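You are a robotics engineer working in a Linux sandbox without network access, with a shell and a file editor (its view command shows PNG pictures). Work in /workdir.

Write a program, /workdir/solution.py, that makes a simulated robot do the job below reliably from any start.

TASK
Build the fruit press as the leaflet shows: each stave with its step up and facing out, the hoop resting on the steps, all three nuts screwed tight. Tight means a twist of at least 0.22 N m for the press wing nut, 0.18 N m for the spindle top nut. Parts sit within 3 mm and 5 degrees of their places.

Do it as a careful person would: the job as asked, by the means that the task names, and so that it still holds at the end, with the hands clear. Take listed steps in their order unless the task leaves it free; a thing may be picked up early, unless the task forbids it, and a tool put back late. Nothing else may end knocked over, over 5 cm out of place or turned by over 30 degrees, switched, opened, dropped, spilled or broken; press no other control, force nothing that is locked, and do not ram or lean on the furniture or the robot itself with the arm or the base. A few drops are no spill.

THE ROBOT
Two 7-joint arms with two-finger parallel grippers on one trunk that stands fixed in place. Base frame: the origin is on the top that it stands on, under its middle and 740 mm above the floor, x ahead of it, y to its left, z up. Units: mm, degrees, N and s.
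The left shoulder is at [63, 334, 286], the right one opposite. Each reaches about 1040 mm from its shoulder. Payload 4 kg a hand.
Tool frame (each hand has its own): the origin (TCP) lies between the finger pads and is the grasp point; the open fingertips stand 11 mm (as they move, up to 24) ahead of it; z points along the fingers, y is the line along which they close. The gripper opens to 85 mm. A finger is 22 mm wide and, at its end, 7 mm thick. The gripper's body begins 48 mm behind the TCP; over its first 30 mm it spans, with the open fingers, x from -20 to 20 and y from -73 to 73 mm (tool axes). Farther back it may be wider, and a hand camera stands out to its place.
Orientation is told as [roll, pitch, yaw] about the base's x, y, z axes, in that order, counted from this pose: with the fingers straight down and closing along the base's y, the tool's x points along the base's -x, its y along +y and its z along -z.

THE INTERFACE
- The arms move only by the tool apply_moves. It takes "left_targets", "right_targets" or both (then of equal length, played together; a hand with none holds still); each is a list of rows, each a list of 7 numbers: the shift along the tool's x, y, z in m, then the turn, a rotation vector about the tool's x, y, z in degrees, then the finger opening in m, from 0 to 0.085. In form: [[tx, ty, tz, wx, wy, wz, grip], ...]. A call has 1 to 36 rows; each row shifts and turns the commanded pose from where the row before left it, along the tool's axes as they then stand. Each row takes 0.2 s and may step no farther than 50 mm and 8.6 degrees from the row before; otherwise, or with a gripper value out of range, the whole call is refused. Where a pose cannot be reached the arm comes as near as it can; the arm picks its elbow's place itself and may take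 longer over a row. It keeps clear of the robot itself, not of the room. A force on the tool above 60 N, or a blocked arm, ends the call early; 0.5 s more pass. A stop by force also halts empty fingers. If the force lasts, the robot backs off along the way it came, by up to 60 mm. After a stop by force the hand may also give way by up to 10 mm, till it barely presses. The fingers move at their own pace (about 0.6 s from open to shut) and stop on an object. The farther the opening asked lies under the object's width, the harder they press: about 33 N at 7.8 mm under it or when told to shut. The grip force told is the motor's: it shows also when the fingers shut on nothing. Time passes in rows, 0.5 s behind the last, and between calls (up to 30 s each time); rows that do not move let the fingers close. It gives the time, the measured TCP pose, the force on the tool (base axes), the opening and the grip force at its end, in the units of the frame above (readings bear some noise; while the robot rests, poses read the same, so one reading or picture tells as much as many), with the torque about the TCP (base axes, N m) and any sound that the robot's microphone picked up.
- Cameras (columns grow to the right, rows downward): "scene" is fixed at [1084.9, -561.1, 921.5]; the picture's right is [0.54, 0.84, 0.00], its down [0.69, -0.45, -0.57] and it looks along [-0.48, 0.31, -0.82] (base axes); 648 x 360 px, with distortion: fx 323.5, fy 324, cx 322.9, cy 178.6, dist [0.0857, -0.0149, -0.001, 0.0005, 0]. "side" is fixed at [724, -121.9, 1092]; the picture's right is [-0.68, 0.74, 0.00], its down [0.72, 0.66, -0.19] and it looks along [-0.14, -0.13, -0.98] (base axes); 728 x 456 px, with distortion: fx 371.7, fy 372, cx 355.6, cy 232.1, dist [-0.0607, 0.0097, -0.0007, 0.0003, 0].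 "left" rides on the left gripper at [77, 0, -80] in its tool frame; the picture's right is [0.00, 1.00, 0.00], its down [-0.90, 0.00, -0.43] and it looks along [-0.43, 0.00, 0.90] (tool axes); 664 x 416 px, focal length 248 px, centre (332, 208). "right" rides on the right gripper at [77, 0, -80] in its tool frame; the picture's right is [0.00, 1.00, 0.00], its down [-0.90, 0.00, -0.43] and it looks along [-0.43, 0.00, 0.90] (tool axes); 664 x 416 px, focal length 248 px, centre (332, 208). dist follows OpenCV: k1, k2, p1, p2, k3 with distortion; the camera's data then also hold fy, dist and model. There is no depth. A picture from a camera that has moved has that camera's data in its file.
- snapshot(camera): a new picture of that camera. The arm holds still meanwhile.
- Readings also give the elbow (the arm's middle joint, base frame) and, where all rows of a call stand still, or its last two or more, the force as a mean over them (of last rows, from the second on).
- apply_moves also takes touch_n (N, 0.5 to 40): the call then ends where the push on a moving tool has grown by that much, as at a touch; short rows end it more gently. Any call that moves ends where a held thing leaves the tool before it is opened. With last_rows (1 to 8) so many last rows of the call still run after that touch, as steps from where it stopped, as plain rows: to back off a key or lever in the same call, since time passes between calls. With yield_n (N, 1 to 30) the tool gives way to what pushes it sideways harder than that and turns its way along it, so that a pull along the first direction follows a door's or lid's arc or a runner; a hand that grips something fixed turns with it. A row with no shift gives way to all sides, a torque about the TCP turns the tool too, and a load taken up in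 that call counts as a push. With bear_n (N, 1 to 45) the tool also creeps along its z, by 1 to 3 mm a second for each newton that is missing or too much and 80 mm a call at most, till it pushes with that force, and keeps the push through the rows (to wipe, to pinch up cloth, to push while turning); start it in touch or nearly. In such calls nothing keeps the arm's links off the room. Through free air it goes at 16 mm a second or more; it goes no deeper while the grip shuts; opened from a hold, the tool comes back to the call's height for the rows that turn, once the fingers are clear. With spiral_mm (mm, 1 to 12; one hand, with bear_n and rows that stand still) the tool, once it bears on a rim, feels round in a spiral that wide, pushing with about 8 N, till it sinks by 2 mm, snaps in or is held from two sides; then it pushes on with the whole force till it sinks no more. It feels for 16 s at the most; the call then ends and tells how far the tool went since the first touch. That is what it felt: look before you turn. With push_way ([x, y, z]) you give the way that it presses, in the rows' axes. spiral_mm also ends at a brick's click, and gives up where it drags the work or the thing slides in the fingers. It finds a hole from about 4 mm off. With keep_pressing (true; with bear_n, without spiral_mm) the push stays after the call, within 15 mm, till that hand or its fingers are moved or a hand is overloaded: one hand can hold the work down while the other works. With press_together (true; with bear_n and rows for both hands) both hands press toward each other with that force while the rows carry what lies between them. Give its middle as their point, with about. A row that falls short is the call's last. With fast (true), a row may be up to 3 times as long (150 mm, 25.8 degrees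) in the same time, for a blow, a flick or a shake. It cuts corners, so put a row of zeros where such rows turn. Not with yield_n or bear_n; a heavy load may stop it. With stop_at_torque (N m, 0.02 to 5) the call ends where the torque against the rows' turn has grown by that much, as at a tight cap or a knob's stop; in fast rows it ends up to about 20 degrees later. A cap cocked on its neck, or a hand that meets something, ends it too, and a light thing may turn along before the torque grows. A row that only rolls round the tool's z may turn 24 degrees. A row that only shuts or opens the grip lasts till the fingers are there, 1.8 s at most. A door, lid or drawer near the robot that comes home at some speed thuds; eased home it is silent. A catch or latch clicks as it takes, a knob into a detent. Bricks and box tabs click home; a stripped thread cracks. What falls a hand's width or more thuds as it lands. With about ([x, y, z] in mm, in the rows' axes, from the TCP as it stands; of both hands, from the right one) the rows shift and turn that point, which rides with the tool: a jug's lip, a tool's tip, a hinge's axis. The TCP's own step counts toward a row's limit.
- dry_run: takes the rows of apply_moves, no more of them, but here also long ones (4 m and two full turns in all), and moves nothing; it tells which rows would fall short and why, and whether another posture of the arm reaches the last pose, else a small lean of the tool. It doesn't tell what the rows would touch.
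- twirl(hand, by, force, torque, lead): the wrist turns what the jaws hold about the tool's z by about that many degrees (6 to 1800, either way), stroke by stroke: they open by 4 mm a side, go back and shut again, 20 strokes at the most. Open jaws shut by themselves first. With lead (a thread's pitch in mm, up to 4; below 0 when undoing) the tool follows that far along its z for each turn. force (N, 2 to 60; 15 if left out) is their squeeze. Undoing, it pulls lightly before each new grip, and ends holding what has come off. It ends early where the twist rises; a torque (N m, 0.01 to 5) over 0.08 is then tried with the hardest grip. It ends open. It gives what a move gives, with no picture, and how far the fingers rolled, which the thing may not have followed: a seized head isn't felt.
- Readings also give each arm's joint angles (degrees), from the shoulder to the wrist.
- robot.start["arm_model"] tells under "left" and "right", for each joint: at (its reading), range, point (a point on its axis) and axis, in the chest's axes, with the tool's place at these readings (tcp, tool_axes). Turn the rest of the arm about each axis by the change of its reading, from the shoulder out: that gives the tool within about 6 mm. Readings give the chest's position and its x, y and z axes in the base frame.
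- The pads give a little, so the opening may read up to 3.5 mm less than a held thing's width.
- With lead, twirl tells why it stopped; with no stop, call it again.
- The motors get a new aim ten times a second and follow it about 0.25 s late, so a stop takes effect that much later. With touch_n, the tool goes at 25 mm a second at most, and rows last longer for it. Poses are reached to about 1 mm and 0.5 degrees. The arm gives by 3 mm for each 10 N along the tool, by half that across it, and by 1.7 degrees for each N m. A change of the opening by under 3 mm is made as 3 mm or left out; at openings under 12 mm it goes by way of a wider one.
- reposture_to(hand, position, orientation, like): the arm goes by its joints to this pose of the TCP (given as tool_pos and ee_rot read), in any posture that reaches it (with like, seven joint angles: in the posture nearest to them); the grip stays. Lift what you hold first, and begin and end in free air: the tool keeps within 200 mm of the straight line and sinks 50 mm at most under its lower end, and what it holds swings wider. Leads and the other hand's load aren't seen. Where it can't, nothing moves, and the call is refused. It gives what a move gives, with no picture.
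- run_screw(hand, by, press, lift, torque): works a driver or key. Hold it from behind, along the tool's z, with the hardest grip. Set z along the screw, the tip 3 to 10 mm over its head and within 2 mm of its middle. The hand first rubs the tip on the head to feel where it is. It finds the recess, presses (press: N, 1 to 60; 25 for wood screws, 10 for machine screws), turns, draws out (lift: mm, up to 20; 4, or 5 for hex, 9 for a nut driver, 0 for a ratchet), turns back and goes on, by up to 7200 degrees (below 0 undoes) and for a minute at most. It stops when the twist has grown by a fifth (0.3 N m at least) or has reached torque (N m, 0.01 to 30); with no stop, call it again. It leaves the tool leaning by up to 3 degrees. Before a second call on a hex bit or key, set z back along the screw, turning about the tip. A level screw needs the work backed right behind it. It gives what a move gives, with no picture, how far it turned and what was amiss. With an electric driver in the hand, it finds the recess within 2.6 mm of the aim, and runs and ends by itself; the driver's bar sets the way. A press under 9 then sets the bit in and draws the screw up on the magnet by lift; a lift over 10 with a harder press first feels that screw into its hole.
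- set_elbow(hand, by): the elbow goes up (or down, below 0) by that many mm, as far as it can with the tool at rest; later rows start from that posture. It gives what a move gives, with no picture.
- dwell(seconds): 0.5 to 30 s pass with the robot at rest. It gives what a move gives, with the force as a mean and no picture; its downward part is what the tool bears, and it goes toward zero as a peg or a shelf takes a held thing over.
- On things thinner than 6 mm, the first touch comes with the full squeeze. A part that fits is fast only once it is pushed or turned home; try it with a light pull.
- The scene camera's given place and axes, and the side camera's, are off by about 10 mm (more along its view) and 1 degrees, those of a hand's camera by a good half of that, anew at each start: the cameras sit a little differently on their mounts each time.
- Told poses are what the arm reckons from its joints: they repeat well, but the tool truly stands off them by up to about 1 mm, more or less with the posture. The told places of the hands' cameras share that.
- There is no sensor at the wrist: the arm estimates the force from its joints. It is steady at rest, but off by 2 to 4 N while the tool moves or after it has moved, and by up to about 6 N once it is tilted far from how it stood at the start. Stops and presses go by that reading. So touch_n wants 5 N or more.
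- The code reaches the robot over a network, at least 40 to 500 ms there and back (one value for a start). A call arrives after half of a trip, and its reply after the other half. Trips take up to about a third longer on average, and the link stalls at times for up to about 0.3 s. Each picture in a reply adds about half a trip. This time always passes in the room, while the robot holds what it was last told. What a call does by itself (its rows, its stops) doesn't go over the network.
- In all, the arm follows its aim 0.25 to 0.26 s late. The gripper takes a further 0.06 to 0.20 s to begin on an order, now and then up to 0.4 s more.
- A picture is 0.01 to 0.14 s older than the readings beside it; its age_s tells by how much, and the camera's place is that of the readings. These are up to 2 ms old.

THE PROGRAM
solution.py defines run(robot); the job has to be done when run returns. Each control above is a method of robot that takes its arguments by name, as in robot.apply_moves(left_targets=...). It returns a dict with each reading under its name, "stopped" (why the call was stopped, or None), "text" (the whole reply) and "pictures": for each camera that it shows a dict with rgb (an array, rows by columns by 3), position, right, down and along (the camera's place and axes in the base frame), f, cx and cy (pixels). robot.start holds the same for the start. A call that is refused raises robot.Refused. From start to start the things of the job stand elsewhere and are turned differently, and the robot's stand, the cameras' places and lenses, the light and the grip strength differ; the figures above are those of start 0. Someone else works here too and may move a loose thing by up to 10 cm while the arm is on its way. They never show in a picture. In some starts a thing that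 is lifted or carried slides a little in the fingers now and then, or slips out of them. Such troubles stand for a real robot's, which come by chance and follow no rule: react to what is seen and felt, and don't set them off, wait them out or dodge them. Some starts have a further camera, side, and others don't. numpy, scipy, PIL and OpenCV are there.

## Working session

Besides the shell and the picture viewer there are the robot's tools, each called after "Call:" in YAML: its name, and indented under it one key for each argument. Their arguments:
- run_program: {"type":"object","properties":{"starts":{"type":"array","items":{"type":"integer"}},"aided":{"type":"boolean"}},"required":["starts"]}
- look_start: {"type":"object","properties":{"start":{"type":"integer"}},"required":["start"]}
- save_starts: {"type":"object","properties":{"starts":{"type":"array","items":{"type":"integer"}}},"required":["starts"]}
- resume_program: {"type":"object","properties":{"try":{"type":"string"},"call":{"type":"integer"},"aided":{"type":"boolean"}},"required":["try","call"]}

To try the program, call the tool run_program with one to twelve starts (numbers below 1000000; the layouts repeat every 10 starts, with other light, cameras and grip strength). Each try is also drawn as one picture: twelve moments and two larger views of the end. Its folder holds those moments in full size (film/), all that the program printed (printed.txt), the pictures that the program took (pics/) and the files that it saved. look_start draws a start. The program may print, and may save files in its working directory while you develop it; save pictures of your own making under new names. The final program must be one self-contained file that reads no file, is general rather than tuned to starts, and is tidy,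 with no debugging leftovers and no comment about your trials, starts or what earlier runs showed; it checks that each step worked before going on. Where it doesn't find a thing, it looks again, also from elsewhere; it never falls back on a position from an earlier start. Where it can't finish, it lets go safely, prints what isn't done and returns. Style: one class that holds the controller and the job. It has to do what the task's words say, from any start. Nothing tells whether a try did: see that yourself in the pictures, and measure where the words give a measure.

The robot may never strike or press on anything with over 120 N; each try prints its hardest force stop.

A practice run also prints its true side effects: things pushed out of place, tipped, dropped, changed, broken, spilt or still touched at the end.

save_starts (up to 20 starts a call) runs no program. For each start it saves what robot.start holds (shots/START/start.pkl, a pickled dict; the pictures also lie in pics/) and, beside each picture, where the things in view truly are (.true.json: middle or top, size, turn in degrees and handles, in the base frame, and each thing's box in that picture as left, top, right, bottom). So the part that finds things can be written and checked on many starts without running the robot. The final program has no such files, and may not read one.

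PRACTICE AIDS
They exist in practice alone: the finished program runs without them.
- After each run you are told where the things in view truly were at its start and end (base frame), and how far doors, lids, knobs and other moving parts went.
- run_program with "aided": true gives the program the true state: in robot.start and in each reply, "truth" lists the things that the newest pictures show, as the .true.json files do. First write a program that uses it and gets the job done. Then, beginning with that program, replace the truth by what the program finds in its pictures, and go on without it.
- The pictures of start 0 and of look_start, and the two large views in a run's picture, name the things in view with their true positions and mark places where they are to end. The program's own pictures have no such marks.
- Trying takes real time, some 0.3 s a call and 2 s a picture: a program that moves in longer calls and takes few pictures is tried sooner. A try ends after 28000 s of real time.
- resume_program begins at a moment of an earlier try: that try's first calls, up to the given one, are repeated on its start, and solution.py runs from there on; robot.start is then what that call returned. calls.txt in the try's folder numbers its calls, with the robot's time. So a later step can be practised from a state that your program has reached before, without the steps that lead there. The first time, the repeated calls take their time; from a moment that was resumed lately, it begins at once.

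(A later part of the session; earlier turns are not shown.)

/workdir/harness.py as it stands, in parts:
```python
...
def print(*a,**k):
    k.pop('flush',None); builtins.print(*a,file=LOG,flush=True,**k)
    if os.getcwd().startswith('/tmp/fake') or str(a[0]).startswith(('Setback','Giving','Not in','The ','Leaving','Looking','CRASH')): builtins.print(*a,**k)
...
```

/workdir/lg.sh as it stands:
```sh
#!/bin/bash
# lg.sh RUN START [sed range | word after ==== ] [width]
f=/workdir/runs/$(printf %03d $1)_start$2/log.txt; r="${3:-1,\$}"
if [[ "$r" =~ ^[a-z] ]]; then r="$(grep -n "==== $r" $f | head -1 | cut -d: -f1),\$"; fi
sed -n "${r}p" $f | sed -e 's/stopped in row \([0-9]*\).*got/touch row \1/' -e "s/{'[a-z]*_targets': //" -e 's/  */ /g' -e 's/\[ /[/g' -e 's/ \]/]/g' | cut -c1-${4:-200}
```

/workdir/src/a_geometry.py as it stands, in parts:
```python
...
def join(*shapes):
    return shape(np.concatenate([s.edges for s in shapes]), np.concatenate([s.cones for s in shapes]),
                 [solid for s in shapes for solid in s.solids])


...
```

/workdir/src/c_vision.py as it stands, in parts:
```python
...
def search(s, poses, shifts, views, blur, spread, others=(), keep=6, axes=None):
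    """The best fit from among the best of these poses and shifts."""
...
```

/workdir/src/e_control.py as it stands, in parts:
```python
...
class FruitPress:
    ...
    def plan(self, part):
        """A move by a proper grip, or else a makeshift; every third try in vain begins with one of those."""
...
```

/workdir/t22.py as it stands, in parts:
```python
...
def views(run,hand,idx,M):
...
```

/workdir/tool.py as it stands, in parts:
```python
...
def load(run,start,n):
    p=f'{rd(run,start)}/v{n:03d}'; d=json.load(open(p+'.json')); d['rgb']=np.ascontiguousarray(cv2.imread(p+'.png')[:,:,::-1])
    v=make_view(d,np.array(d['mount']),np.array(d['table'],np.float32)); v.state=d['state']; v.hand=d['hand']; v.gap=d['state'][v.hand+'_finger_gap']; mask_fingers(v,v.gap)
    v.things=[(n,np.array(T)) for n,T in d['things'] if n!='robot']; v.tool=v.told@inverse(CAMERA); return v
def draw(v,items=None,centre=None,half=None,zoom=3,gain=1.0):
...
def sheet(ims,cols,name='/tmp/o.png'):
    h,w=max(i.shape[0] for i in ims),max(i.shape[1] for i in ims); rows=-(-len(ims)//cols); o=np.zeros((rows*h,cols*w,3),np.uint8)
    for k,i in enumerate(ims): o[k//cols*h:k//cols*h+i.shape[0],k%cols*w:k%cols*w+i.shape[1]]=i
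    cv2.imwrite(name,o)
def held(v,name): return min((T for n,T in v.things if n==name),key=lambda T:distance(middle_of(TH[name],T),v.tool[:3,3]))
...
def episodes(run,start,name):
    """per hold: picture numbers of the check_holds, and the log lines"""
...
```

```bash
cd /workdir && ./lg.sh 23 65 216,330 230
```

```text
==== stave: call 102, t243.9, real 491 s, cpu 66 s, 224 MB
PLAN stave right final True score 1.7 w12 grip [0.0, 0.0, 90.5] rpy [0.0, 0.0, 180.0] tilt 0->0 to [579.9, -128.6, 30.0] rpy [0.0, 0.0, 143.8] 0.5s
#103 t249.6 r approach.travel 20 at [321.5 -257.1 154.8] [0. -0.2 178.8] F [-0.4 0. 0.5] Tz -0.02 gap 24.0 0.0 J [-15 12 -34 129 10 42 -28]
#104 snap v032
 refit rack 0.41 n967 by [0.3, 0.0, 0.0] [0.0, 0.0, -0.1]
 refit stave 0.49 n165 by [-0.4, 0.2, -0.0] [0.1, -0.0, -0.4]
 facing margin 0.09
#105 t252.9 r fetch.grasp 4 10 at [322.2 -257.2 99.8] [0. -0.1 178.8] F [1.1 0.4 0.5] Tz 0.07 gap 24.0 0.1 J [-9 20 -30 134 21 30 -39]
#106 t254.4 r squeeze.set_fingers 1 at [322. -257.3 99.5] [0. -0.1 178.8] F [1. 0.4 0.4] Tz 0.07 gap 12.0 29.8 J [-9 20 -30 134 21 30 -39]
#107 t255.5 r advance.fetch 2 at [321.8 -256.8 129.8] [0. -0.1 178.8] F [-0.4 -0.9 -0.7] Tz -0.26 gap 12.0 9.2 J [-13 16 -34 132 15 36 -33]
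#108 snap v033
Setback with the stave: it slipped out of the fingers.
#109 t257.1 r let_go.set_fingers 1 at [321.7 -256.8 129.7] [0. -0.1 178.8] F [-0.6 -0.8 -0.5] Tz -0.26 gap 24.0 0.0 J [-13 16 -34 132 15 36 -33]
#110 t258.2 r let_go.rise 2 at [322.4 -257.3 159.9] [0. 0. 178.8] F [-0.9 -0.7 -1.9] Tz -0.31 gap 24.0 0.1 J [-16 11 -36 128 10 43 -28]
#111 t260.3 r peek.travel 5 at [306.2 -272.8 182.3] [-10.3 -0.3 146.3] F [-0.3 -0.7 -0.3] Tz -0.12 gap 24.0 0.0 J [-28 0 -30 135 -13 41 -26]
#112 t261.6 r travel.set_fingers 1 at [306.4 -272.8 182.8] [-10.2 -0.1 146.3] F [-0.7 -0.6 -0.5] Tz -0.13 gap 85.2 0.0 J [-28 0 -30 135 -13 41 -26]
#113 snap v034
#114 t265.6 r peek.travel 13 at [300.6 -250.7 182.9] [9.9 0.1 -116.2] F [-0.7 -0.9 -0.7] Tz 0.01 gap 85.2 0.1 J [-13 0 -40 134 12 40 28]
#115 snap v035
 recognise stave 0.53 n377 by [-0.0, 0.4, 0.1] [0.6, 0.2, -0.1]
 match stave near [321, -257, 59] 48t 0.53 n376 [321.5, -256.4, 8.2] rpy [0.6, 0.2, -1.3] 0.7s
 match stave near [322, -257, 59] 16t 0.53 n376 [321.5, -256.4, 8.2] rpy [0.6, 0.2, -1.3] 0.4s
EXAMINED stave True [321.7, -256.9, 8.0] rpy [-0.0, -0.0, -1.3]
PLAN stave right final True score -0.5 w12 grip [0.0, 0.0, 97.5] rpy [0.0, 0.0, 0.0] tilt 0->0 to [579.9, -128.6, 30.0] rpy [0.0, 0.0, 143.8] 0.7s
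#116 t269.1 r travel.set_fingers 1 at [300.6 -250.9 182.9] [9.9 0.2 -116.4] F [-0.7 -0.9 -0.6] Tz 0.0 gap 24.0 0.1 J [-13 0 -40 134 12 40 28]
#117 t273.6 r approach.travel 19 at [322. -256.2 161.6] [0. -0.1 -1.2] F [-0.5 -0.9 0.2] Tz -0.1 gap 24.0 0.0 J [-9 10 -28 129 7 43 155]
#118 snap v036
 approach stave 0.50 n538 by [0.2, -0.8, 0.0] [-0.1, 0.1, 1.0]
 refit stave 0.53 n182 by [-0.7, -0.5, 0.0] [-0.3, 0.4, -0.4]
 facing margin 0.19
#119 t276.9 r fetch.grasp 4 10 at [322.3 -257.1 106.5] [-0.1 0.6 -0.8] F [-0.6 -0.5 0.9] Tz -0.03 gap 24.0 0.0 J [-7 19 -27 133 16 32 146]
#120 t278.2 r squeeze.set_fingers 1 at [322.4 -257.2 106.7] [-0.1 0.6 -0.8] F [-0.5 -0.6 1.1] Tz -0.04 gap 12.0 29.8 J [-7 19 -27 133 16 32 146]
#121 t279.4 r advance.fetch 2 at [321.9 -257.4 137.1] [-0.1 0.6 -0.8] F [-0.4 -1.2 -1.3] Tz -0.15 gap 12.0 29.1 J [-10 14 -30 130 11 38 151]
#122 snap v037
 check_hold stave 0.23 n133 by [0.4, -1.3, 0.0] [-0.5, -0.0, 0.2]
 slid? 0.51 in tool [-1.3, -1.3, 10.3] [0.5, -0.0, -0.3]
 slid? 0.51 in tool [-1.3, -1.2, 9.8] [0.4, -0.3, -0.5]
#123 t287.9 r fit_in.travel 36 at [581.3 -129.5 251.3] [0.3 0. 143.7] F [-1.3 -1.3 0.6] Tz -0.18 gap 6.0 28.8 J [20 37 -2 65 2 79 -58]
#124 snap v038
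Setback with the stave: it slipped out of the fingers.
#125 t289.5 r let_go.set_fingers 1 at [580.9 -129.7 250.6] [0.5 -0.1 143.7] F [-1. -1.2 0.5] Tz -0.17 gap 24.0 0.1 J [20 37 -2 64 2 79 -58]
#126 t290.6 r let_go.rise 2 at [580.7 -129.6 280.6] [0.5 0. 143.7] F [0.5 -0.4 -0.2] Tz -0.29 gap 24.0 0.1 J [20 36 -2 60 2 84 -58]
#127 t292.2 r peek.travel 3 at [588. -107.4 183.1] [10.2 -0.3 153.5] F [-1. 0. -0.2] Tz -0.21 gap 24.0 0.1 J [25 48 -2 57 7 84 -54]
#128 t293.5 r travel.set_fingers 1 at [587.1 -106.9 183.3] [10.1 -0.4 153.5] F [-0.9 -0.1 -0.6] Tz -0.2 gap 85.2 0.0 J [25 48 -2 57 7 84 -54]
#129 snap v039
#130 t296.7 r peek.travel 9 at [560. -123.1 183.6] [-10.1 -0.3 86.3] F [-0.1 -1. 0.] Tz -0.15 gap 85.2 0.1 J [34 32 14 89 -4 51 -114]
#131 snap v040
 recognise stave 0.19 n319 by [0.3, -0.2, -1.8] [-0.2, -0.3, -0.4]
 match stave near [581, -128, 59] 48t 0.31 n263 [592.4, -156.9, 20.0] rpy [7.6, 1.0, 108.2] 0.7s
 match stave near [599, -154, 70] 16t 0.28 n284 [594.6, -155.4, 26.1] rpy [-4.4, 0.3, -71.1] 0.4s
 match stave near [581, -128, 59] 736t 0.21 n197 [552.3, -117.3, 119.9] rpy [176.7, 1.0, -1.1] 5.9s
 match stave near [551, -120, 69] 16t 0.24 n155 [551.2, -118.4, 21.9] rpy [0.1, -0.5, 177.4] 0.4s
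 match stave near [574, -126, 57] 48t 0.21 n193 [552.3, -117.4, 119.3] rpy [-175.7, -0.2, -0.6] 0.6s
 match stave near [553, -114, 68] 16t 0.25 n214 [551.8, -118.5, 121.9] rpy [177.5, 0.7, 0.4] 0.4s
 match stave near [574, -126, 57] 736t 0.21 n193 [552.3, -117.4, 119.3] rpy [-175.7, -0.2, -0.6] 5.9s
 match stave near [553, -114, 68] 16t 0.25 n214 [551.8, -118.5, 121.9] rpy [177.5, 0.7, 0.4] 0.4s
 match stave near [583, -21, 22] 48t 0.17 n227 [593.7, 15.2, 20.7] rpy [173.7, 80.3, 75.0] 0.5s
 match stave near [586, -35, 12] 16t 0.06 n159 [591.3, -24.4, 15.8] rpy [-173.4, 70.1, 78.2] 0.3s
 match stave near [583, -21, 22] 736t 0.12 n229 [594.2, 1.2, 34.2] rpy [-177.8, 65.4, 81.5] 3.7s
 match stave near [585, -44, 13] 16t 0.08 n195 [589.0, -27.6, 19.2] rpy [179.2, -69.9, -100.4] 0.3s
#132 t317.9 r peek.travel 5 at [560.4 -114.9 184.1] [-7.4 23.3 117.3] F [0.7 -1.1 0.3] Tz -0.04 gap 85.2 0.0 J [46 35 15 87 18 55 -105]
#133 snap v041
#134 t320.9 r peek.travel 7 at [633.1 -174.5 189.7] [14.9 -13.4 95.5] F [-1.6 -0.1 -0.4] Tz -0.17 gap 85.2 0.0 J [9 57 3 39 -16 99 -90]
#135 snap v042
 recognise stave 0.30 n248 by [0.8, 1.2, 0.1] [1.4, -0.1, -0.5]
 match stave near [599, -154, 70] 48t 0.24 n313 [602.8, -155.4, 28.9] rpy [-0.5, 0.1, -86.7] 0.7s
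 match stave near [603, -156, 80] 16t 0.16 n187 [600.0, -142.1, 17.2] rpy [4.1, 5.8, -80.5] 0.4s
 match stave near [599, -154, 70] 736t 0.13 n246 [569.5, -115.2, 106.8] rpy [166.4, 18.8, 98.0] 5.9s
 match stave near [584, -129, 60] 16t 0.12 n233 [559.8, -121.1, 105.8] rpy [-174.3, 2.6, -75.2] 0.4s
 match stave near [570, -121, 57] 48t 0.26 n134 [551.1, -116.7, 22.9] rpy [-0.3, -1.5, 179.8] 0.5s
 match stave near [552, -117, 74] 16t 0.32 n193 [551.1, -119.8, 22.4] rpy [5.1, -1.3, -179.6] 0.3s
 match stave near [570, -121, 57] 736t 0.26 n134 [551.1, -116.7, 22.9] rpy [-0.3, -1.5, 179.8] 5.3s
 match stave near [552, -117, 74] 16t 0.32 n193 [551.1, -119.8, 22.4] rpy [5.1, -1.3, -179.6] 0.3s
 match stave near [530, -46, 57] 48t 0.16 n208 [501.7, -31.0, 47.9] rpy [93.8, 0.2, 42.6] 0.5s
 match stave near [536, -68, 44] 16t 0.08 n208 [485.4, -51.0, 51.6] rpy [-91.0, 8.1, -135.2] 0.4s
 match stave near [530, -46, 57] 736t 0.20 n264 [514.4, -46.5, 38.8] rpy [-7.7, 54.2, -64.4] 5.2s
 match stave near [538, -80, 68] 16t 0.26 n276 [551.0, -67.6, 40.2] rpy [9.3, 45.5, -51.7] 0.4s
EXAMINED stave False None
EXAMINED stave False None
#136 t343.9 r overview.travel 12 at [303.4 66. 387.5] [-0.1 25.4 165.] F [0.6 -1.1 -0.2] Tz -0.05 gap 85.2 0.1 J [68 19 -11 75 29 88 -94]
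#137 snap v043
#138 t349.7 r overview.travel 20 at [353.3 25.2 384.2] [-0.2 25.7 -45.] F [-0.3 -0.9 -0.2] Tz -0.08 gap 85.2 0.2 J [10 26 -40 70 -9 88 88]
#139 snap v044
#140 t353.7 r overview.travel 15 at [568.5 -97.1 378.1] [-0.4 45.4 -155.3] F [-1.1 -1.8 0.7] Tz 0.08 gap 85.2 0.1 J [11 7 -14 104 3 24 -2]
#141 snap v045
#142 t356.9 r overview.travel 9 at [476.6 -407.4 384.4] [0.5 25.8 -104.9] F [-0.6 0.1 -1.1] Tz -0.03 gap 85.2 0.1 J [-50 19 -31 78 -16 88 96]
#143 snap v046
#144 t359.6 r overview.travel 8 at [376.3 -219.4 396.6] [0.3 10.4 -160.1] F [-0.1 -1.4 -0.5] Tz -0.02 gap 85.2 0.1 J [-48 -8 -57 94 -8 80 11]
#145 snap v047
#146 t363.2 r overview.travel 13 at [497.7 -340.9 384.2] [0.1 25.3 104.8] F [-0.5 0.1 0.] Tz -0.16 gap 85.2 0.0 J [-15 20 -46 79 39 93 -105]
#147 snap v048
 match stave near [808, -273, 57] 48t 0.08 n700 [801.5, -211.4, 37.7] rpy [85.7, -2.7, -13.1] 0.6s
 match stave near [398, 401, 10] 48t 0.37 n678 [338.1, 390.3, 5.9] rpy [91.3, -32.2, 90.0] 0.7s
 match stave near [538, 401, 10] 48t 0.37 n680 [472.5, 391.3, 4.0] rpy [90.7, -30.7, 90.2] 0.7s
 match stave near [646, 363, 57] 48t 0.13 n688 [703.4, 357.6, 55.7] rpy [107.6, 75.9, -76.1] 0.7s
 match stave near [134, 395, 10] 48t 0.52 n182 [116.1, 413.4, 7.0] rpy [87.2, -20.6, 88.8] 0.4s
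 match stave near [635, 169, 22] 48t 0.04 n400 [658.2, 165.9, -45.9] rpy [1.1, 1.9, 164.7] 0.5s
 match stave near [236, 433, 57] 48t 0.14 n286 [211.9, 367.4, 43.4] rpy [87.3, -12.5, -179.9] 0.4s
 match stave near [225, 466, 22] 48t 0.29 n313 [209.7, 490.8, 20.3] rpy [90.1, -8.7, 0.0] 0.4s
 match stave near [894, 255, 10] 48t 0.09 n67 [927.5, 231.8, 58.7] rpy [178.5, -4.0, 0.7] 0.3s
 match stave near [835, 234, 57] 48t 0.15 n65 [848.3, 205.2, 118.8] rpy [179.1, -3.3, 0.3] 0.3s
 match stave near [646, 250, 22] 48t 0.05 n518 [719.4, 270.5, 17.1] rpy [-97.7, -0.4, 86.6] 0.6s
 match stave near [737, 234, 57] 48t 0.02 n279 [823.6, 207.4, 65.4] rpy [17.7, 87.2, 175.9] 0.6s
 match hoop near [694, -356, 10] 1t 0.59 n940 [684.6, -352.6, 3.1] rpy [1.8, -4.4, -0.0] 0.2s
 match plunger near [831, -275, 10] 9t 0.72 n551 [827.2, -275.8, 6.7] rpy [0.4, 0.3, 45.0] 0.3s
 match wing nut near [139, -343, 10] 27t 0.53 n742 [136.3, -339.6, 15.6] rpy [96.5, -12.8, 81.2] 0.6s
 match wing nut near [134, -257, 10] 27t 0.47 n389 [133.1, -255.7, 1.2] rpy [80.0, 6.0, -73.9] 0.5s
 match bar near [322, -392, 10] 108t 0.70 n918 [321.1, -394.7, 14.1] rpy [91.4, 0.3, 157.8] 1.3s
 match top nut near [932, -375, 10] 19t 0.55 n429 [937.1, -375.6, -3.1] rpy [14.2, -19.7, -2.2] 0.4s
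WORLD 
 base [550.4, -168.9, 0.0] rpy [0.0, 0.0, -0.2] 
 rack [270.7, -221.6, 0.0] rpy [0.0, 0.0, -1.0] 
 mat [835.3, -229.4, 0.0] rpy [0.0, 0.0, -0.0] 
 leaflet [806.3, -51.9, 0.0] rpy [0.0, 0.0, -3.3] 
 ring [550.4, -168.9, 30.0] rpy [0.0, 0.0, -0.2] 
```

```bash
cd /workdir && grep -h -B3 "hand was stopped" runs/023_start6[489]/log.txt | cut -c1-330; ls runs/023_start65/*.txt; tail -30 runs/023_start65/printed.txt | cut -c1-300
```

```text
      check_hold wing nut 0.65 n134 by [0.1, -0.3, -0.1] [-0.2, -0.2, -0.0]
#478 t1075.9 r fit_in.travel 15 at [445.2  50.2 235.4] [  -0.2   -0.1 -126.5] F [-1.7 -1.7 -2.7] Tz 0.03 gap 30.9 0.2 J [ 28  38 -31  70  19  76  -5] 
      >> ['heard: thud', 'stopped in row 6 (right hand): the held thing left the tool; the commanded pose is now the measured one']
Setback with the wing nut: the hand was stopped on its way (stopped in row 6 (right hand): the held thing left the tool; the commanded pose is now the measured one).
--
      slid? 0.17 in tool [-6.5, -0.2, 3.0] [0.0, -9.9, -0.3]
#565 t995.2 r fit_in.travel 15 at [ 726.6 -288.6  176.8] [   0.     0.3 -150. ] F [ 1.1 -1.1  2.4] Tz 0.11 gap 0.0 18.3 J [ 1 58 -9 38  8 85 24] 
      >> ['stopped in row 3 (right hand): the held thing left the tool; the commanded pose is now the measured one']
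Setback with the hoop: the hand was stopped on its way (stopped in row 3 (right hand): the held thing left the tool; the commanded pose is now the measured one).
--
      slid? 0.17 in tool [-0.5, 0.2, 20.7] [-0.2, -0.1, 0.2]
#255 t595.5 l fit_in.travel 33 at [509.9 166.7 302. ] [   0.2   -0.8 -178.3] F [ 1.2  1.2 -0.2] Tz 0.06 gap 0.0 22.4 J [ 23  24   6  76  -3  80 -19] 
      >> ['heard: thud', 'stopped in row 18 (left hand): the held thing left the tool; the commanded pose is now the measured one']
Setback with the hoop: the hand was stopped on its way (stopped in row 18 (left hand): the held thing left the tool; the commanded pose is now the measured one).
runs/023_start65/calls.txt
runs/023_start65/log.txt
runs/023_start65/printed.txt
Setback with the stave: it slipped out of the fingers.
Setback with the stave: it slipped out of the fingers.
Setback with the stave: the hand was stopped on its way (stopped in row 10 (left hand): the force on the tool passed its limit at 96 N (the readings are from after the stop); the commanded pose is now the measured one).
Setback with the stave: the hand was stopped on its way (stopped in row 3 (left hand): the force on the tool passed its limit at 91 N (the readings are from after the stop); the commanded pose is now the measured one).
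Setback with the stave: the hand was stopped on its way (stopped in row 3 (left hand): the force on the tool passed its limit at 93 N (the readings are from after the stop); the commanded pose is now the measured one).
Setback with the stave: the hand was stopped on its way (stopped in row 3 (left hand): the force on the tool passed its limit at 95 N (the readings are from after the stop); the commanded pose is now the measured one).
Setback with the wing nut: the fingers did not get hold of it.
Setback with the wing nut: it did not come up with the hand.
Setback with the wing nut: the fingers did not get hold of it.
The press is built and its three nuts are tight.
```

```bash
cd /workdir && cat > t56.py <<'E'
import re,glob,collections
for run in (21,22,23):
  for d in sorted(glob.glob(f'runs/{run:03d}_start*')):
    cur=None; out=[]; k=0
    L=open(d+'/log.txt').read().split('\n')
    for i,l in enumerate(L):
        if l.startswith('PLAN'):
            cur=' '.join(l.split()[1:3]).replace(' right','').replace(' left',''); pl=l
        if 'advance.fetch' in l: k+=1
        m=re.search(r'slid\? ([\d.]+) in tool \[(.*?)\]',l)
        if m:
            v=eval(m.group(2)); 
            if max(map(abs,v))>3 and float(m.group(1))>.25 and (not out or out[-1][0]!=k): out.append((k,cur,'slid',round(max(map(abs,v)))))
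        if 'held thing left' in l and l.startswith('      >>') and 'run_down' not in L[i-1]: out.append((k,cur,'LEFT',L[i-1].split()[3]))
        if l.startswith('Setback') and 'slipped' in l: out.append((k,cur,'SLIPPED'))
    print(d[5:],k,out)
E
python t56.py
```

```text
021_start40 23 [(12, 'hoop', 'slid', 4), (16, 'wing nut', 'LEFT', 'set_down.travel'), (18, 'wing nut', 'LEFT', 'set_down.travel')]
021_start41 21 [(1, 'ring', 'LEFT', 'fit_in.travel'), (12, 'stave', 'slid', 5), (21, 'wing nut', 'LEFT', 'set_down.travel')]
021_start42 27 [(1, 'ring', 'slid', 3), (16, 'wing nut', 'LEFT', 'set_down.travel'), (21, 'wing nut', 'slid', 11), (24, 'bar', 'slid', 3)]
021_start43 23 [(2, 'stave', 'slid', 9), (3, 'stave', 'slid', 7), (9, 'stave', 'slid', 14), (10, 'stave', 'slid', 13), (23, 'top nut', 'slid', 3)]
021_start44 26 [(26, 'top nut', 'slid', 5)]
021_start45 15 [(2, 'stave', 'slid', 22), (9, 'stave', 'slid', 7), (12, 'hoop', 'slid', 5), (15, 'wing nut', 'LEFT', 'squeeze.set_fingers')]
021_start46 0 []
021_start47 26 [(1, 'ring', 'slid', 6), (10, 'stave', 'slid', 7), (13, 'hoop', 'slid', 3), (14, 'plunger', 'slid', 4), (26, 'top nut', 'slid', 3)]
021_start48 25 [(1, 'ring', 'slid', 6), (2, 'stave', 'slid', 4), (4, 'stave', 'slid', 3), (13, 'plunger', 'LEFT', 'travel.swing_to'), (14, 'plunger', 'slid', 3), (19, 'wing nut', 'slid', 5), (24, 'top nut', 'slid', 5), (25, 'top nut', 'slid', 3)]
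021_start49 15 [(1, 'ring', 'LEFT', 'press.press'), (1, 'ring', 'SLIPPED'), (11, 'stave', 'slid', 12), (12, 'stave', 'LEFT', 'fit_in.travel'), (13, 'stave', 'slid', 8)]
022_start50 23 [(12, 'hoop', 'slid', 5), (14, 'plunger', 'slid', 14)]
022_start51 28 [(4, 'stave', 'slid', 4), (13, 'plunger', 'LEFT', 'set_down.travel'), (14, 'plunger', 'slid', 11), (16, 'wing nut', 'slid', 3), (21, 'wing nut', 'slid', 4), (22, 'wing nut', 'LEFT', 'advance.fetch'), (26, 'bar', 'slid', 5), (28, 'top nut', 'slid', 3)]
022_start52 23 [(6, 'stave', 'slid', 8), (7, 'stave', 'slid', 4), (11, 'stave', 'slid', 7), (12, 'hoop', 'slid', 4), (19, 'wing nut', 'slid', 6)]
022_start53 23 [(4, 'stave', 'slid', 10), (23, 'top nut', 'slid', 3)]
022_start54 30 [(11, 'stave', 'LEFT', 'fit_in.travel'), (12, 'stave', 'slid', 28), (14, 'hoop', 'slid', 6), (24, 'wing nut', 'slid', 7), (30, 'top nut', 'slid', 4)]
022_start55 25 [(4, 'stave', 'slid', 4), (16, 'wing nut', 'LEFT', 'advance.fetch'), (24, 'top nut', 'slid', 8), (24, 'top nut', 'LEFT', 'set_down.travel'), (25, 'top nut', 'LEFT', 'set_down.travel')]
022_start56 29 [(6, 'stave', 'slid', 3), (7, 'stave', 'slid', 7), (8, 'stave', 'slid', 3), (12, 'hoop', 'LEFT', 'advance.fit_in'), (12, 'hoop', 'SLIPPED'), (13, 'hoop', 'slid', 4), (13, 'hoop', 'LEFT', 'fit_in.travel'), (18, 'wing nut', 'slid', 5), (18, 'wing nut', 'LEFT', 'set_down.travel'), (19, 'wing nut', 'slid', 12), (23, 'wing nut', 'slid', 13), (29, 'top nut', 'slid', 6)]
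022_start57 25 [(1, 'ring', 'slid', 3), (4, 'stave', 'slid', 6), (6, 'stave', 'slid', 4), (10, 'stave', 'slid', 4), (11, 'stave', 'slid', 5), (12, 'hoop', 'slid', 4), (13, 'plunger', 'slid', 8), (20, 'wing nut', 'slid', 4), (21, 'wing nut', 'SLIPPED'), (25, 'top nut', 'slid', 5)]
022_start58 21 [(1, 'ring', 'LEFT', 'travel.swing_to'), (5, 'stave', 'slid', 4), (8, 'stave', 'SLIPPED'), (13, 'stave', 'slid', 4), (18, 'wing nut', 'slid', 4), (21, 'wing nut', 'slid', 9), (21, 'wing nut', 'LEFT', 'set_down.travel')]
022_start59 24 [(5, 'stave', 'slid', 5), (12, 'hoop', 'LEFT', 'fit_in.travel'), (13, 'hoop', 'slid', 6), (22, 'bar', 'slid', 5), (24, 'top nut', 'LEFT', 'set_down.travel'), (24, 'top nut', 'LEFT', 'squeeze.set_fingers')]
023_start60 23 [(2, 'stave', 'slid', 3), (4, 'stave', 'slid', 4), (12, 'hoop', 'slid', 8)]
023_start61 26 [(5, 'stave', 'slid', 5), (9, 'stave', 'slid', 4), (10, 'stave', 'slid', 5), (12, 'hoop', 'slid', 6), (13, 'hoop', 'slid', 4), (17, 'wing nut', 'slid', 4), (20, 'wing nut', 'slid', 6)]
023_start62 26 [(1, 'ring', 'slid', 4), (12, 'hoop', 'slid', 5)]
023_start63 24 [(1, 'ring', 'slid', 5), (12, 'hoop', 'slid', 3)]
023_start64 27 [(6, 'stave', 'slid', 4), (7, 'stave', 'slid', 4), (9, 'stave', 'slid', 3), (10, 'stave', 'slid', 3), (12, 'hoop', 'slid', 3), (15, 'beam', 'slid', 11), (17, 'wing nut', 'SLIPPED'), (18, 'wing nut', 'slid', 4), (22, 'wing nut', 'LEFT', 'fit_in.travel'), (24, 'bar', 'LEFT', 'advance.fetch')]
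023_start65 29 [(4, 'stave', 'slid', 7), (5, 'stave', 'SLIPPED'), (6, 'stave', 'slid', 10), (6, 'stave', 'SLIPPED'), (7, 'stave', 'slid', 5), (11, 'stave', 'slid', 4), (13, 'hoop', 'slid', 6), (17, 'wing nut', 'LEFT', 'advance.fetch'), (18, 'wing nut', 'slid', 6), (21, 'wing nut', 'slid', 3)]
023_start66 12 [(3, 'stave', 'slid', 3), (7, 'stave', 'slid', 3), (8, 'stave', 'slid', 4), (12, 'hoop', 'slid', 6), (12, 'hoop', 'LEFT', 'fit_in.travel'), (12, 'hoop', 'LEFT', 'travel.set_fingers')]
023_start67 26 [(1, 'ring', 'slid', 3), (3, 'stave', 'slid', 3), (4, 'stave', 'slid', 7), (6, 'stave', 'slid', 4), (16, 'wing nut', 'slid', 8)]
023_start68 29 [(1, 'ring', 'slid', 3), (2, 'ring', 'slid', 4), (11, 'stave', 'slid', 4), (14, 'hoop', 'LEFT', 'fit_in.travel'), (15, 'hoop', 'slid', 5), (16, 'plunger', 'slid', 3), (22, 'wing nut', 'slid', 4), (23, 'wing nut', 'slid', 5)]
023_start69 29 [(2, 'stave', 'slid', 4), (3, 'stave', 'slid', 4), (10, 'stave', 'slid', 5), (11, 'stave', 'slid', 5), (12, 'hoop', 'LEFT', 'fit_in.travel'), (13, 'hoop', 'slid', 10), (14, 'plunger', 'slid', 3), (22, 'wing nut', 'slid', 4)]
```

```bash
cd /workdir && for s in 66 68 69; do echo "=== $s"; ./lg.sh 23 $s hoop 250 | grep -v "match\|peek\|snap" | head -16; done
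```

```text
=== 66
==== hoop: call 196, t403.0, real 768 s, cpu 82 s, 223 MB
#198 t407.2 l travel.set_fingers 1 at [584.4 182.5 148.] [-7.3 15.3 117.9] F [-1.8 1. 0.7] Tz 0.34 gap 85.2 0.0 J [4 32 -12 98 0 35 49]
 recognise hoop 0.76 n488 by [-0.8, -0.1, -0.5] [-0.1, 0.2, -0.0]
EXAMINED hoop True [616.3, 158.0, 8.0] rpy [-0.0, 0.0, -0.0]
PLAN hoop left final True score 1.3 w4 grip [53.5, 0.0, 43.4] rpy [0.0, 0.0, -90.0] tilt 0->0 to [368.7, 131.0, 118.0] rpy [0.0, 0.0, 161.7] 3.6s
#202 t416.6 l travel.set_fingers 1 at [578.7 209.6 138.1] [28.6 -2.9 -139.9] F [-1.4 1.3 0.3] Tz 0.25 gap 18.0 0.0 J [-2 32 -3 106 -44 33 -5]
#203 t418.8 l approach.travel 8 at [668.5 157.7 106.2] [-0.2 0.2 -89.8] F [-0.3 2.9 1.9] Tz 0.24 gap 18.0 0.1 J [31 58 38 58 -32 74 -88]
 approach hoop 0.67 n721 by [-0.1, 0.3, -0.4] [-0.1, -0.2, 0.0]
 refit hoop 0.59 n261 by [-0.1, 0.3, -0.1] [0.2, -0.1, -0.0]
#205 t421.8 l fetch.grasp 4 10 at [668.3 158. 51.3] [-0.2 0. -90.] F [0.1 0. 1.5] Tz 0.37 gap 18.0 0.1 J [31 61 36 61 -34 67 -87]
#206 t423.2 l squeeze.set_fingers 1 at [668. 158.2 52.2] [0.3 0.2 -90.] F [0. 0. 1.1] Tz 0.24 gap 3.6 25.6 J [31 61 36 62 -34 66 -86]
#207 t424.1 l advance.fetch 2 at [667.9 158.3 81.7] [0.4 0.2 -90.] F [-0.9 1.3 -0.1] Tz 0.04 gap 4.0 26.0 J [31 58 37 61 -33 69 -87]
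 check_hold hoop 0.29 n196 by [1.0, 0.2, -1.2] [0.0, -0.7, -0.1]
 slid? 0.34 in tool [-1.0, 0.1, 6.2] [-0.3, 0.0, 0.0]
 slid? 0.37 in tool [-0.9, 0.5, 5.4] [-0.9, 0.1, 0.1]
#209 t427.3 l fit_in.travel 33 at [615.1 156.2 309.5] [0.1 0.1 -119.7] F [0.2 0.6 0.7] Tz 0.37 gap 0.0 23.1 J [31 41 35 50 -22 94 -65] 
=== 68
==== hoop: call 552, t972.3, real 1734 s, cpu 114 s, 225 MB
#554 t976.3 r travel.set_fingers 1 at [729.7 -295.3 148.3] [-18.8 7.1 53.6] F [1.1 -1.1 1.1] Tz 0.12 gap 85.1 0.0 J [24 53 29 60 -6 62 -130]
 recognise hoop 0.74 n521 by [0.1, -0.1, -0.8] [-0.0, 0.1, 0.0]
EXAMINED hoop True [753.4, -334.7, 8.0] rpy [-0.0, 0.0, 0.0]
PLAN hoop right final True score 1.3 w4 grip [53.5, 0.0, 43.4] rpy [0.0, 0.0, 90.0] tilt 0->0 to [548.8, -169.7, 118.0] rpy [0.0, 0.0, 119.5] 4.0s
#558 t985.6 r travel.set_fingers 1 at [751.2 -311.6 154.5] [10.4 0.1 -176.4] F [1.1 -1.2 1.7] Tz -0.03 gap 18.2 0.0 J [6 64 0 29 10 88 -3]
#559 t987.2 r approach.travel 4 at [727.1 -288.3 109.4] [0.4 -0.1 -150.] F [0.6 -1.6 1.5] Tz 0.04 gap 18.2 0.0 J [1 60 -9 44 8 76 23]
 approach hoop 0.67 n746 by [-0.0, 0.0, -0.7] [-0.5, 0.0, 0.0]
 refit hoop 0.55 n256 by [-0.2, 0.0, -0.1] [0.3, -0.1, -0.0]
#561 t990.8 r fetch.grasp 4 10 at [726.6 -289. 54.] [0. 0.2 -150.1] F [1. -1. 3.1] Tz 0.15 gap 18.2 0.0 J [0 63 -9 48 8 69 23]
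#562 t992.0 r squeeze.set_fingers 1 at [726.8 -288.8 54.3] [0. 0.3 -150.] F [1.3 -0.6 3.3] Tz 0.18 gap 5.0 20.8 J [0 63 -9 48 8 69 23]
#563 t993.1 r advance.fetch 2 at [726.7 -289.1 84.7] [-0.1 0.2 -150.1] F [1.5 -1.4 0.2] Tz -0.22 gap 5.0 21.2 J [0 61 -9 47 8 72 23]
 check_hold hoop 0.08 n198 by [0.0, 0.0, -0.2] [0.1, 0.0, 0.0]
 slid? 0.17 in tool [-6.5, -0.2, 3.0] [0.0, -9.9, -0.3]
#565 t995.2 r fit_in.travel 15 at [726.6 -288.6 176.8] [0. 0.3 -150.] F [1.1 -1.1 2.4] Tz 0.11 gap 0.0 18.3 J [1 58 -9 38 8 85 24] 
 >> ['stopped in row 3 (right hand): the held thing left the tool; the commanded pose is now the measured one']
=== 69
==== hoop: call 233, t536.5, real 885 s, cpu 97 s, 244 MB
#235 t544.1 l travel.set_fingers 1 at [633.8 699.5 144.2] [-7.3 15.4 177.4] F [1.7 1.8 -0.1] Tz -0.06 gap 85.1 0.1 J [-23 48 22 68 -26 51 52]
 recognise hoop 0.07 n529 by [0.3, -0.3, 1.0] [-1.8, 0.4, 0.2]
EXAMINED hoop False None
 recognise hoop 0.10 n553 by [-2.4, -0.5, -0.8] [0.8, 0.9, -0.2]
EXAMINED hoop False None
 recognise hoop 0.44 n527 by [-1.5, -1.0, -1.9] [-1.0, -7.2, 0.1]
EXAMINED hoop True [614.8, 182.4, 8.0] rpy [0.0, -0.0, -0.0]
PLAN hoop left final True score 1.3 w4 grip [53.5, 0.0, 43.4] rpy [0.0, 0.0, -90.0] tilt 0->0 to [367.1, 129.6, 118.0] rpy [0.0, 0.0, 164.5] 3.5s
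#248 t579.9 l travel.set_fingers 1 at [617.2 270.2 127.8] [37.6 15.7 161.5] F [-0.5 0.2 1.6] Tz 0.14 gap 18.4 0.0 J [-28 53 -25 77 -22 62 46]
#249 t584.7 l approach.travel 16 at [668.9 182.2 107.] [0.1 -0.1 -90.] F [1.4 3. 1.9] Tz 0.13 gap 18.4 0.0 J [24 54 24 60 -20 69 -92]
 approach hoop 0.49 n712 by [-0.7, -0.3, -1.1] [-1.9, 2.4, 0.0]
 refit hoop 0.41 n259 by [1.2, 1.7, -0.1] [1.1, -0.9, 0.0]
#251 t588.2 l fetch.grasp 3 10 at [670.1 184.9 53.1] [-1.3 -0.9 -90.] F [0. 3.8 2.6] Tz 0.23 gap 18.4 0.0 J [22 59 22 61 -22 65 -90]
#252 t589.5 l squeeze.set_fingers 1 at [670.2 184.8 53.4] [-1.2 -0.9 -90.1] F [0.7 3.9 2.1] Tz 0.12 gap 4.0 28.0 J [22 58 22 61 -22 65 -90]
#253 t590.7 l advance.fetch 2 at [670.3 185. 82.9] [-1.3 -0.9 -90.] F [2.2 2.7 -0.7] Tz 0.06 gap 4.5 28.1 J [22 56 23 60 -21 68 -91]
```

```bash
cd /workdir && export OMP_NUM_THREADS=1 && cat > t57.py <<'E'
from tool import *
ims=[]
for run,s in ((23,60),(23,62),(23,66),(23,68),(23,69),(22,59)):
    e=episodes(run,s,'hoop')[0]; print(s,e.views,e.plan[:100])
    v=load(run,s,e.views[0]); T=held(v,'hoop')
    ims.append(draw(v,[(TH['hoop'].shape,T)],centre=(332,200),half=(200,150),zoom=1.6))
sheet(ims,3)
E
python t57.py; for s in 60 61 62 63 64 65 67; do echo "=== $s"; ./lg.sh 23 $s hoop 200 | grep "check_hold\|slid\|PLAN\|PRESSED\|squeeze\|LOWERED" | awk '/PLAN plunger/{exit}1'; done
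```

```text
60 [70, 71, 72] PLAN hoop right final True score 1.3 w4 grip [53.5, 0.0, 43.4] rpy [0.0, 0.0, 90.0] tilt 0->0 to [55
62 [94, 95, 96] PLAN hoop right final True score 1.3 w4 grip [53.5, 0.0, 43.4] rpy [0.0, 0.0, 90.0] tilt 0->0 to [56
66 [70] PLAN hoop left final True score 1.3 w4 grip [53.5, 0.0, 43.4] rpy [0.0, 0.0, -90.0] tilt 0->0 to [36
68 [162] PLAN hoop right final True score 1.3 w4 grip [53.5, 0.0, 43.4] rpy [0.0, 0.0, 90.0] tilt 0->0 to [54
69 [84] PLAN hoop left final True score 1.3 w4 grip [53.5, 0.0, 43.4] rpy [0.0, 0.0, -90.0] tilt 0->0 to [36
59 [72] PLAN hoop left final True score 1.3 w4 grip [53.5, 0.0, 43.4] rpy [0.0, 0.0, -90.0] tilt 0->0 to [36
=== 60
PLAN hoop right final True score 1.3 w4 grip [53.5, 0.0, 43.4] rpy [0.0, 0.0, 90.0] tilt 0->0 to [558.0, -174.9, 118.0] rpy [0.0, 0.0, 124.4] 2.0s
#218 t475.3 r squeeze.set_fingers 1 at [735. -282. 53.] [0. -0.1 -129.7] F [1.4 -1.8 -0.3] Tz 0.4 gap 4.0 28.0 J [-6 68 -32 44 30 74 34]
 check_hold hoop 0.20 n200 by [-0.6, 0.8, -0.1] [0.3, 0.4, 0.1]
 slid? 0.30 in tool [-1.1, 0.1, 7.9] [0.2, -0.0, 0.1]
 slid? 0.31 in tool [-1.6, -0.2, 7.5] [0.3, -1.6, 0.3]
 check_hold hoop 0.18 n205 by [-0.3, 0.0, -0.3] [0.1, 0.1, -0.1]
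 slid? 0.22 in tool [-2.4, -0.8, 19.5] [0.5, -4.8, -0.3]
 check_hold hoop 0.18 n208 by [0.6, 0.1, 0.1] [-0.1, -0.1, 0.2]
 slid? 0.25 in tool [0.0, -0.5, 10.6] [0.2, -0.0, 0.0]
 slid? 0.29 in tool [-0.8, -0.2, 11.4] [0.1, -3.0, -0.5]
 PRESSED hoop to -0.4 off aim [-0.1 0.5 -1.4] grip [1.1, -0.2, -9.3] rpy [-0.2, -0.4, -0.1]
LOWERED hoop True calls 1 [0.2, -0.7, -0.4] [-0.3, 0.1, 0.1]
=== 61
PLAN hoop right final True score 1.3 w4 grip [53.5, 0.0, 43.4] rpy [0.0, 0.0, 90.0] tilt 0->0 to [558.4, -166.7, 118.0] rpy [0.0, 0.0, 123.0] 2.0s
#284 t591.8 r squeeze.set_fingers 1 at [738.3 -317.4 52.5] [-0.7 0. -109.9] F [-2. 0.7 0.6] Tz 0.05 gap 4.8 21.2 J [-8 68 -29 42 27 75 58]
 check_hold hoop 0.25 n207 by [-0.7, 0.4, -0.6] [0.2, 0.6, 0.1]
 slid? 0.30 in tool [-0.9, -0.1, 5.8] [0.3, 1.1, 0.3]
 check_hold hoop 0.10 n207 by [-0.0, 0.1, -0.0] [-0.0, 0.0, 0.0]
 check_hold hoop 0.15 n207 by [-0.0, 0.3, -0.6] [0.2, 0.1, 0.1]
 PRESSED hoop to 2.2 off aim [-1.5 -4.4 -4.8] grip [-1.8, 0.3, -0.6] rpy [-0.6, 0.0, 0.1]
LOWERED hoop True calls 2 [-3.9, 3.3, 2.2] [0.7, 0.1, -0.2]
PLAN hoop right final True score 1.2 w4 grip [53.5, 0.0, 43.4] rpy [0.0, 0.0, 90.0] tilt 0->0 to [559.5, -166.0, 118.0] rpy [0.0, 0.0, 123.5] 5.7s
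#305 t626.8 r squeeze.set_fingers 1 at [598.8 -141.6 161.4] [-0.9 0.7 109.9] F [-1.8 1.3 -0.4] Tz 0.06 gap 4.0 19.7 J [18 42 -3 73 3 65 -92]
 check_hold hoop 0.37 n206 by [1.0, -0.2, -1.8] [0.3, -1.0, 0.2]
 slid? 0.42 in tool [0.2, -0.5, 4.5] [1.0, 0.9, 0.2]
 check_hold hoop 0.41 n205 by [-0.2, -0.0, 0.1] [0.1, 0.1, -0.0]
 slid? 0.52 in tool [-0.5, -0.0, 2.1] [0.9, 0.1, 0.2]
 slid? 0.58 in tool [-0.3, -0.2, 1.8] [1.1, 0.4, 0.4]
 check_hold hoop 0.63 n204 by [0.1, -0.1, 0.5] [0.4, 0.2, -0.0]
 PRESSED hoop to -1.7 off aim [0.7 0.4 -0.2] grip [-0.1, -1.2, -0.7] rpy [-2.5, -0.2, -0.1]
LOWERED hoop True calls 1 [0.6, -0.2, -1.7] [-0.2, 0.0, -0.2]
=== 62
PLAN hoop right final True score 1.3 w4 grip [53.5, 0.0, 43.4] rpy [0.0, 0.0, 90.0] tilt 0->0 to [564.5, -189.7, 118.0] rpy [0.0, 0.0, 114.3] 4.8s
#303 t533.9 r squeeze.set_fingers 1 at [728.8 -263.9 51.8] [-0.2 0. -129.6] F [0. 1.9 -0.7] Tz 0.16 gap 4.8 25.4 J [-4 67 -30 46 29 73 32]
 check_hold hoop 0.42 n200 by [-0.5, 0.3, -1.5] [0.3, 0.4, -0.0]
 slid? 0.49 in tool [-0.9, -0.0, 4.6] [0.5, 0.0, -0.0]
 slid? 0.54 in tool [-0.9, -0.2, 4.3] [1.0, -0.5, 1.0]
 check_hold hoop 0.47 n200 by [-0.5, 0.3, -0.1] [0.7, 0.3, -0.1]
 slid? 0.54 in tool [-0.2, -0.8, -0.3] [1.3, 0.0, 0.1]
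 check_hold hoop 0.57 n201 by [0.3, 0.4, -0.1] [0.6, 0.3, 0.2]
 slid? 0.62 in tool [0.5, -0.6, -0.3] [1.1, -0.3, 0.2]
 PRESSED hoop to -0.6 off aim [-0. -0.2 -1.3] grip [0.7, -0.8, -3.3] rpy [-1.9, -0.2, 0.1]
LOWERED hoop True calls 1 [-0.3, 0.0, -0.6] [-0.3, 0.1, -0.1]
=== 63
PLAN hoop right final True score 1.3 w4 grip [53.5, 0.0, 43.4] rpy [0.0, 0.0, 90.0] tilt 0->0 to [553.9, -159.0, 118.0] rpy [0.0, 0.0, 119.1] 1.7s
#243 t462.0 r squeeze.set_fingers 1 at [742.1 -319.2 50.9] [-0.3 0.2 -130.1] F [0.5 2. 0.] Tz 0.0 gap 4.7 22.7 J [-7 68 -25 42 24 74 40]
 check_hold hoop 0.40 n197 by [-0.1, 0.6, -0.4] [0.0, 0.1, 0.2]
 slid? 0.54 in tool [-0.1, -0.0, 3.3] [0.3, -0.0, 0.0]
 slid? 0.57 in tool [-0.2, -0.1, 3.3] [0.5, -0.5, 0.6]
 check_hold hoop 0.57 n201 by [-0.2, 0.0, -0.8] [0.8, 0.4, -0.1]
 check_hold hoop 0.63 n202 by [0.1, 0.5, 0.0] [0.4, 0.2, 0.1]
 PRESSED hoop to -2.3 off aim [-0.6 0.7 0.2] grip [0.5, -0.7, -2.1] rpy [-1.5, 0.2, 0.0]
LOWERED hoop True calls 1 [0.2, -0.6, -2.3] [0.2, -0.1, 0.3]
=== 64
PLAN hoop right final True score 1.1 w4 grip [53.5, 0.0, 43.4] rpy [0.0, 0.0, 90.0] tilt 5->0 to [550.7, -169.1, 118.0] rpy [0.0, 0.0, 120.4] 3.7s
#235 t443.8 r squeeze.set_fingers 1 at [758.5 -329.2 53.6] [-5.6 0.2 129.9] F [-1.7 -1.6 -1.7] Tz 0.19 gap 4.8 36.1 J [-6 65 -13 45 9 66 -53]
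 check_hold hoop 0.14 n192 by [0.4, 0.0, -0.9] [0.1, -0.2, 0.1]
 slid? 0.43 in tool [1.5, 0.3, 3.1] [-0.0, -0.0, -0.2]
 slid? 0.48 in tool [1.3, 0.4, 3.4] [-0.1, -0.9, -0.6]
 check_hold hoop 0.50 n193 by [-0.1, 0.2, -0.2] [0.3, 0.2, 0.0]
 slid? 0.60 in tool [-0.2, -0.4, 0.0] [0.8, -0.7, -0.2]
 check_hold hoop 0.54 n193 by [0.2, 0.0, 0.1] [0.2, 0.2, 0.1]
 slid? 0.64 in tool [-0.0, -0.0, -0.2] [0.6, -0.7, -0.3]
 PRESSED hoop to -1.3 off aim [0.5 2.4 -0.5] grip [0.5, -0.6, -2.8] rpy [-0.5, 0.1, 0.3]
LOWERED hoop True calls 1 [1.9, -1.9, -1.3] [-0.1, -0.2, 0.1]
=== 65
PLAN hoop right final True score 1.1 w4 grip [53.5, 0.0, 43.4] rpy [0.0, 0.0, 90.0] tilt 5->0 to [550.7, -168.6, 118.0] rpy [0.0, 0.0, 119.9] 3.2s
#327 t827.3 r squeeze.set_fingers 1 at [734. -353.5 53.8] [-4.7 -2. 90.1] F [0. -1. -0.6] Tz -0.08 gap 3.9 27.5 J [-2 60 3 55 -5 60 -84]
 check_hold hoop 0.24 n196 by [0.9, -0.1, -1.5] [-0.0, -0.6, 0.0]
 slid? 0.31 in tool [-1.3, -0.1, 5.9] [0.1, -0.0, 0.2]
 slid? 0.33 in tool [-1.5, -0.2, 5.8] [0.3, -0.6, 0.1]
 check_hold hoop 0.16 n194 by [-0.2, -0.2, 0.1] [0.0, -0.0, -0.1]
 slid? 0.20 in tool [-4.9, -0.2, 18.2] [0.0, -7.6, -0.1]
 check_hold hoop 0.18 n196 by [0.3, 0.6, -0.8] [0.3, 0.2, 0.2]
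 slid? 0.26 in tool [-0.9, -0.3, 7.7] [0.2, 0.0, 0.0]
 slid? 0.26 in tool [-1.3, 0.1, 9.0] [0.1, -2.4, 0.2]
 PRESSED hoop to -0.4 off aim [0.4 -0.9 -1.3] grip [1.5, 0.1, -14.6] rpy [-0.3, -0.1, -0.2]
LOWERED hoop True calls 1 [-0.2, 0.5, -0.4] [-0.3, -0.1, -0.3]
=== 67
PLAN hoop right final True score 1.3 w4 grip [53.5, 0.0, 43.4] rpy [0.0, 0.0, 90.0] tilt 0->0 to [549.5, -183.3, 118.0] rpy [0.0, 0.0, 111.8] 2.2s
#305 t663.5 r squeeze.set_fingers 1 at [737.3 -277.7 50.7] [-0.6 0.3 -149.9] F [2.3 2.2 -1.2] Tz -0.05 gap 4.3 32.3 J [-3 67 -22 43 21 73 17]
 check_hold hoop 0.32 n196 by [-0.0, -0.2, 0.0] [-0.2, -0.1, -0.0]
 slid? 0.49 in tool [-0.7, 0.2, 2.3] [0.2, -0.1, 0.3]
 slid? 0.55 in tool [-0.9, 0.4, 2.9] [-0.2, -0.7, 0.2]
 check_hold hoop 0.56 n198 by [-0.1, 0.2, -0.5] [0.3, 0.2, 0.0]
 check_hold hoop 0.58 n198 by [-0.1, -0.1, 0.5] [0.1, 0.1, -0.0]
 slid? 0.62 in tool [-0.2, -0.0, -0.6] [0.3, -0.4, -0.0]
 PRESSED hoop to -1.3 off aim [0.4 0.5 -0.7] grip [0.5, -0.6, -0.7] rpy [-0.7, 0.2, -0.3]
LOWERED hoop True calls 1 [0.5, -0.3, -1.3] [-0.0, 0.2, 0.2]
```

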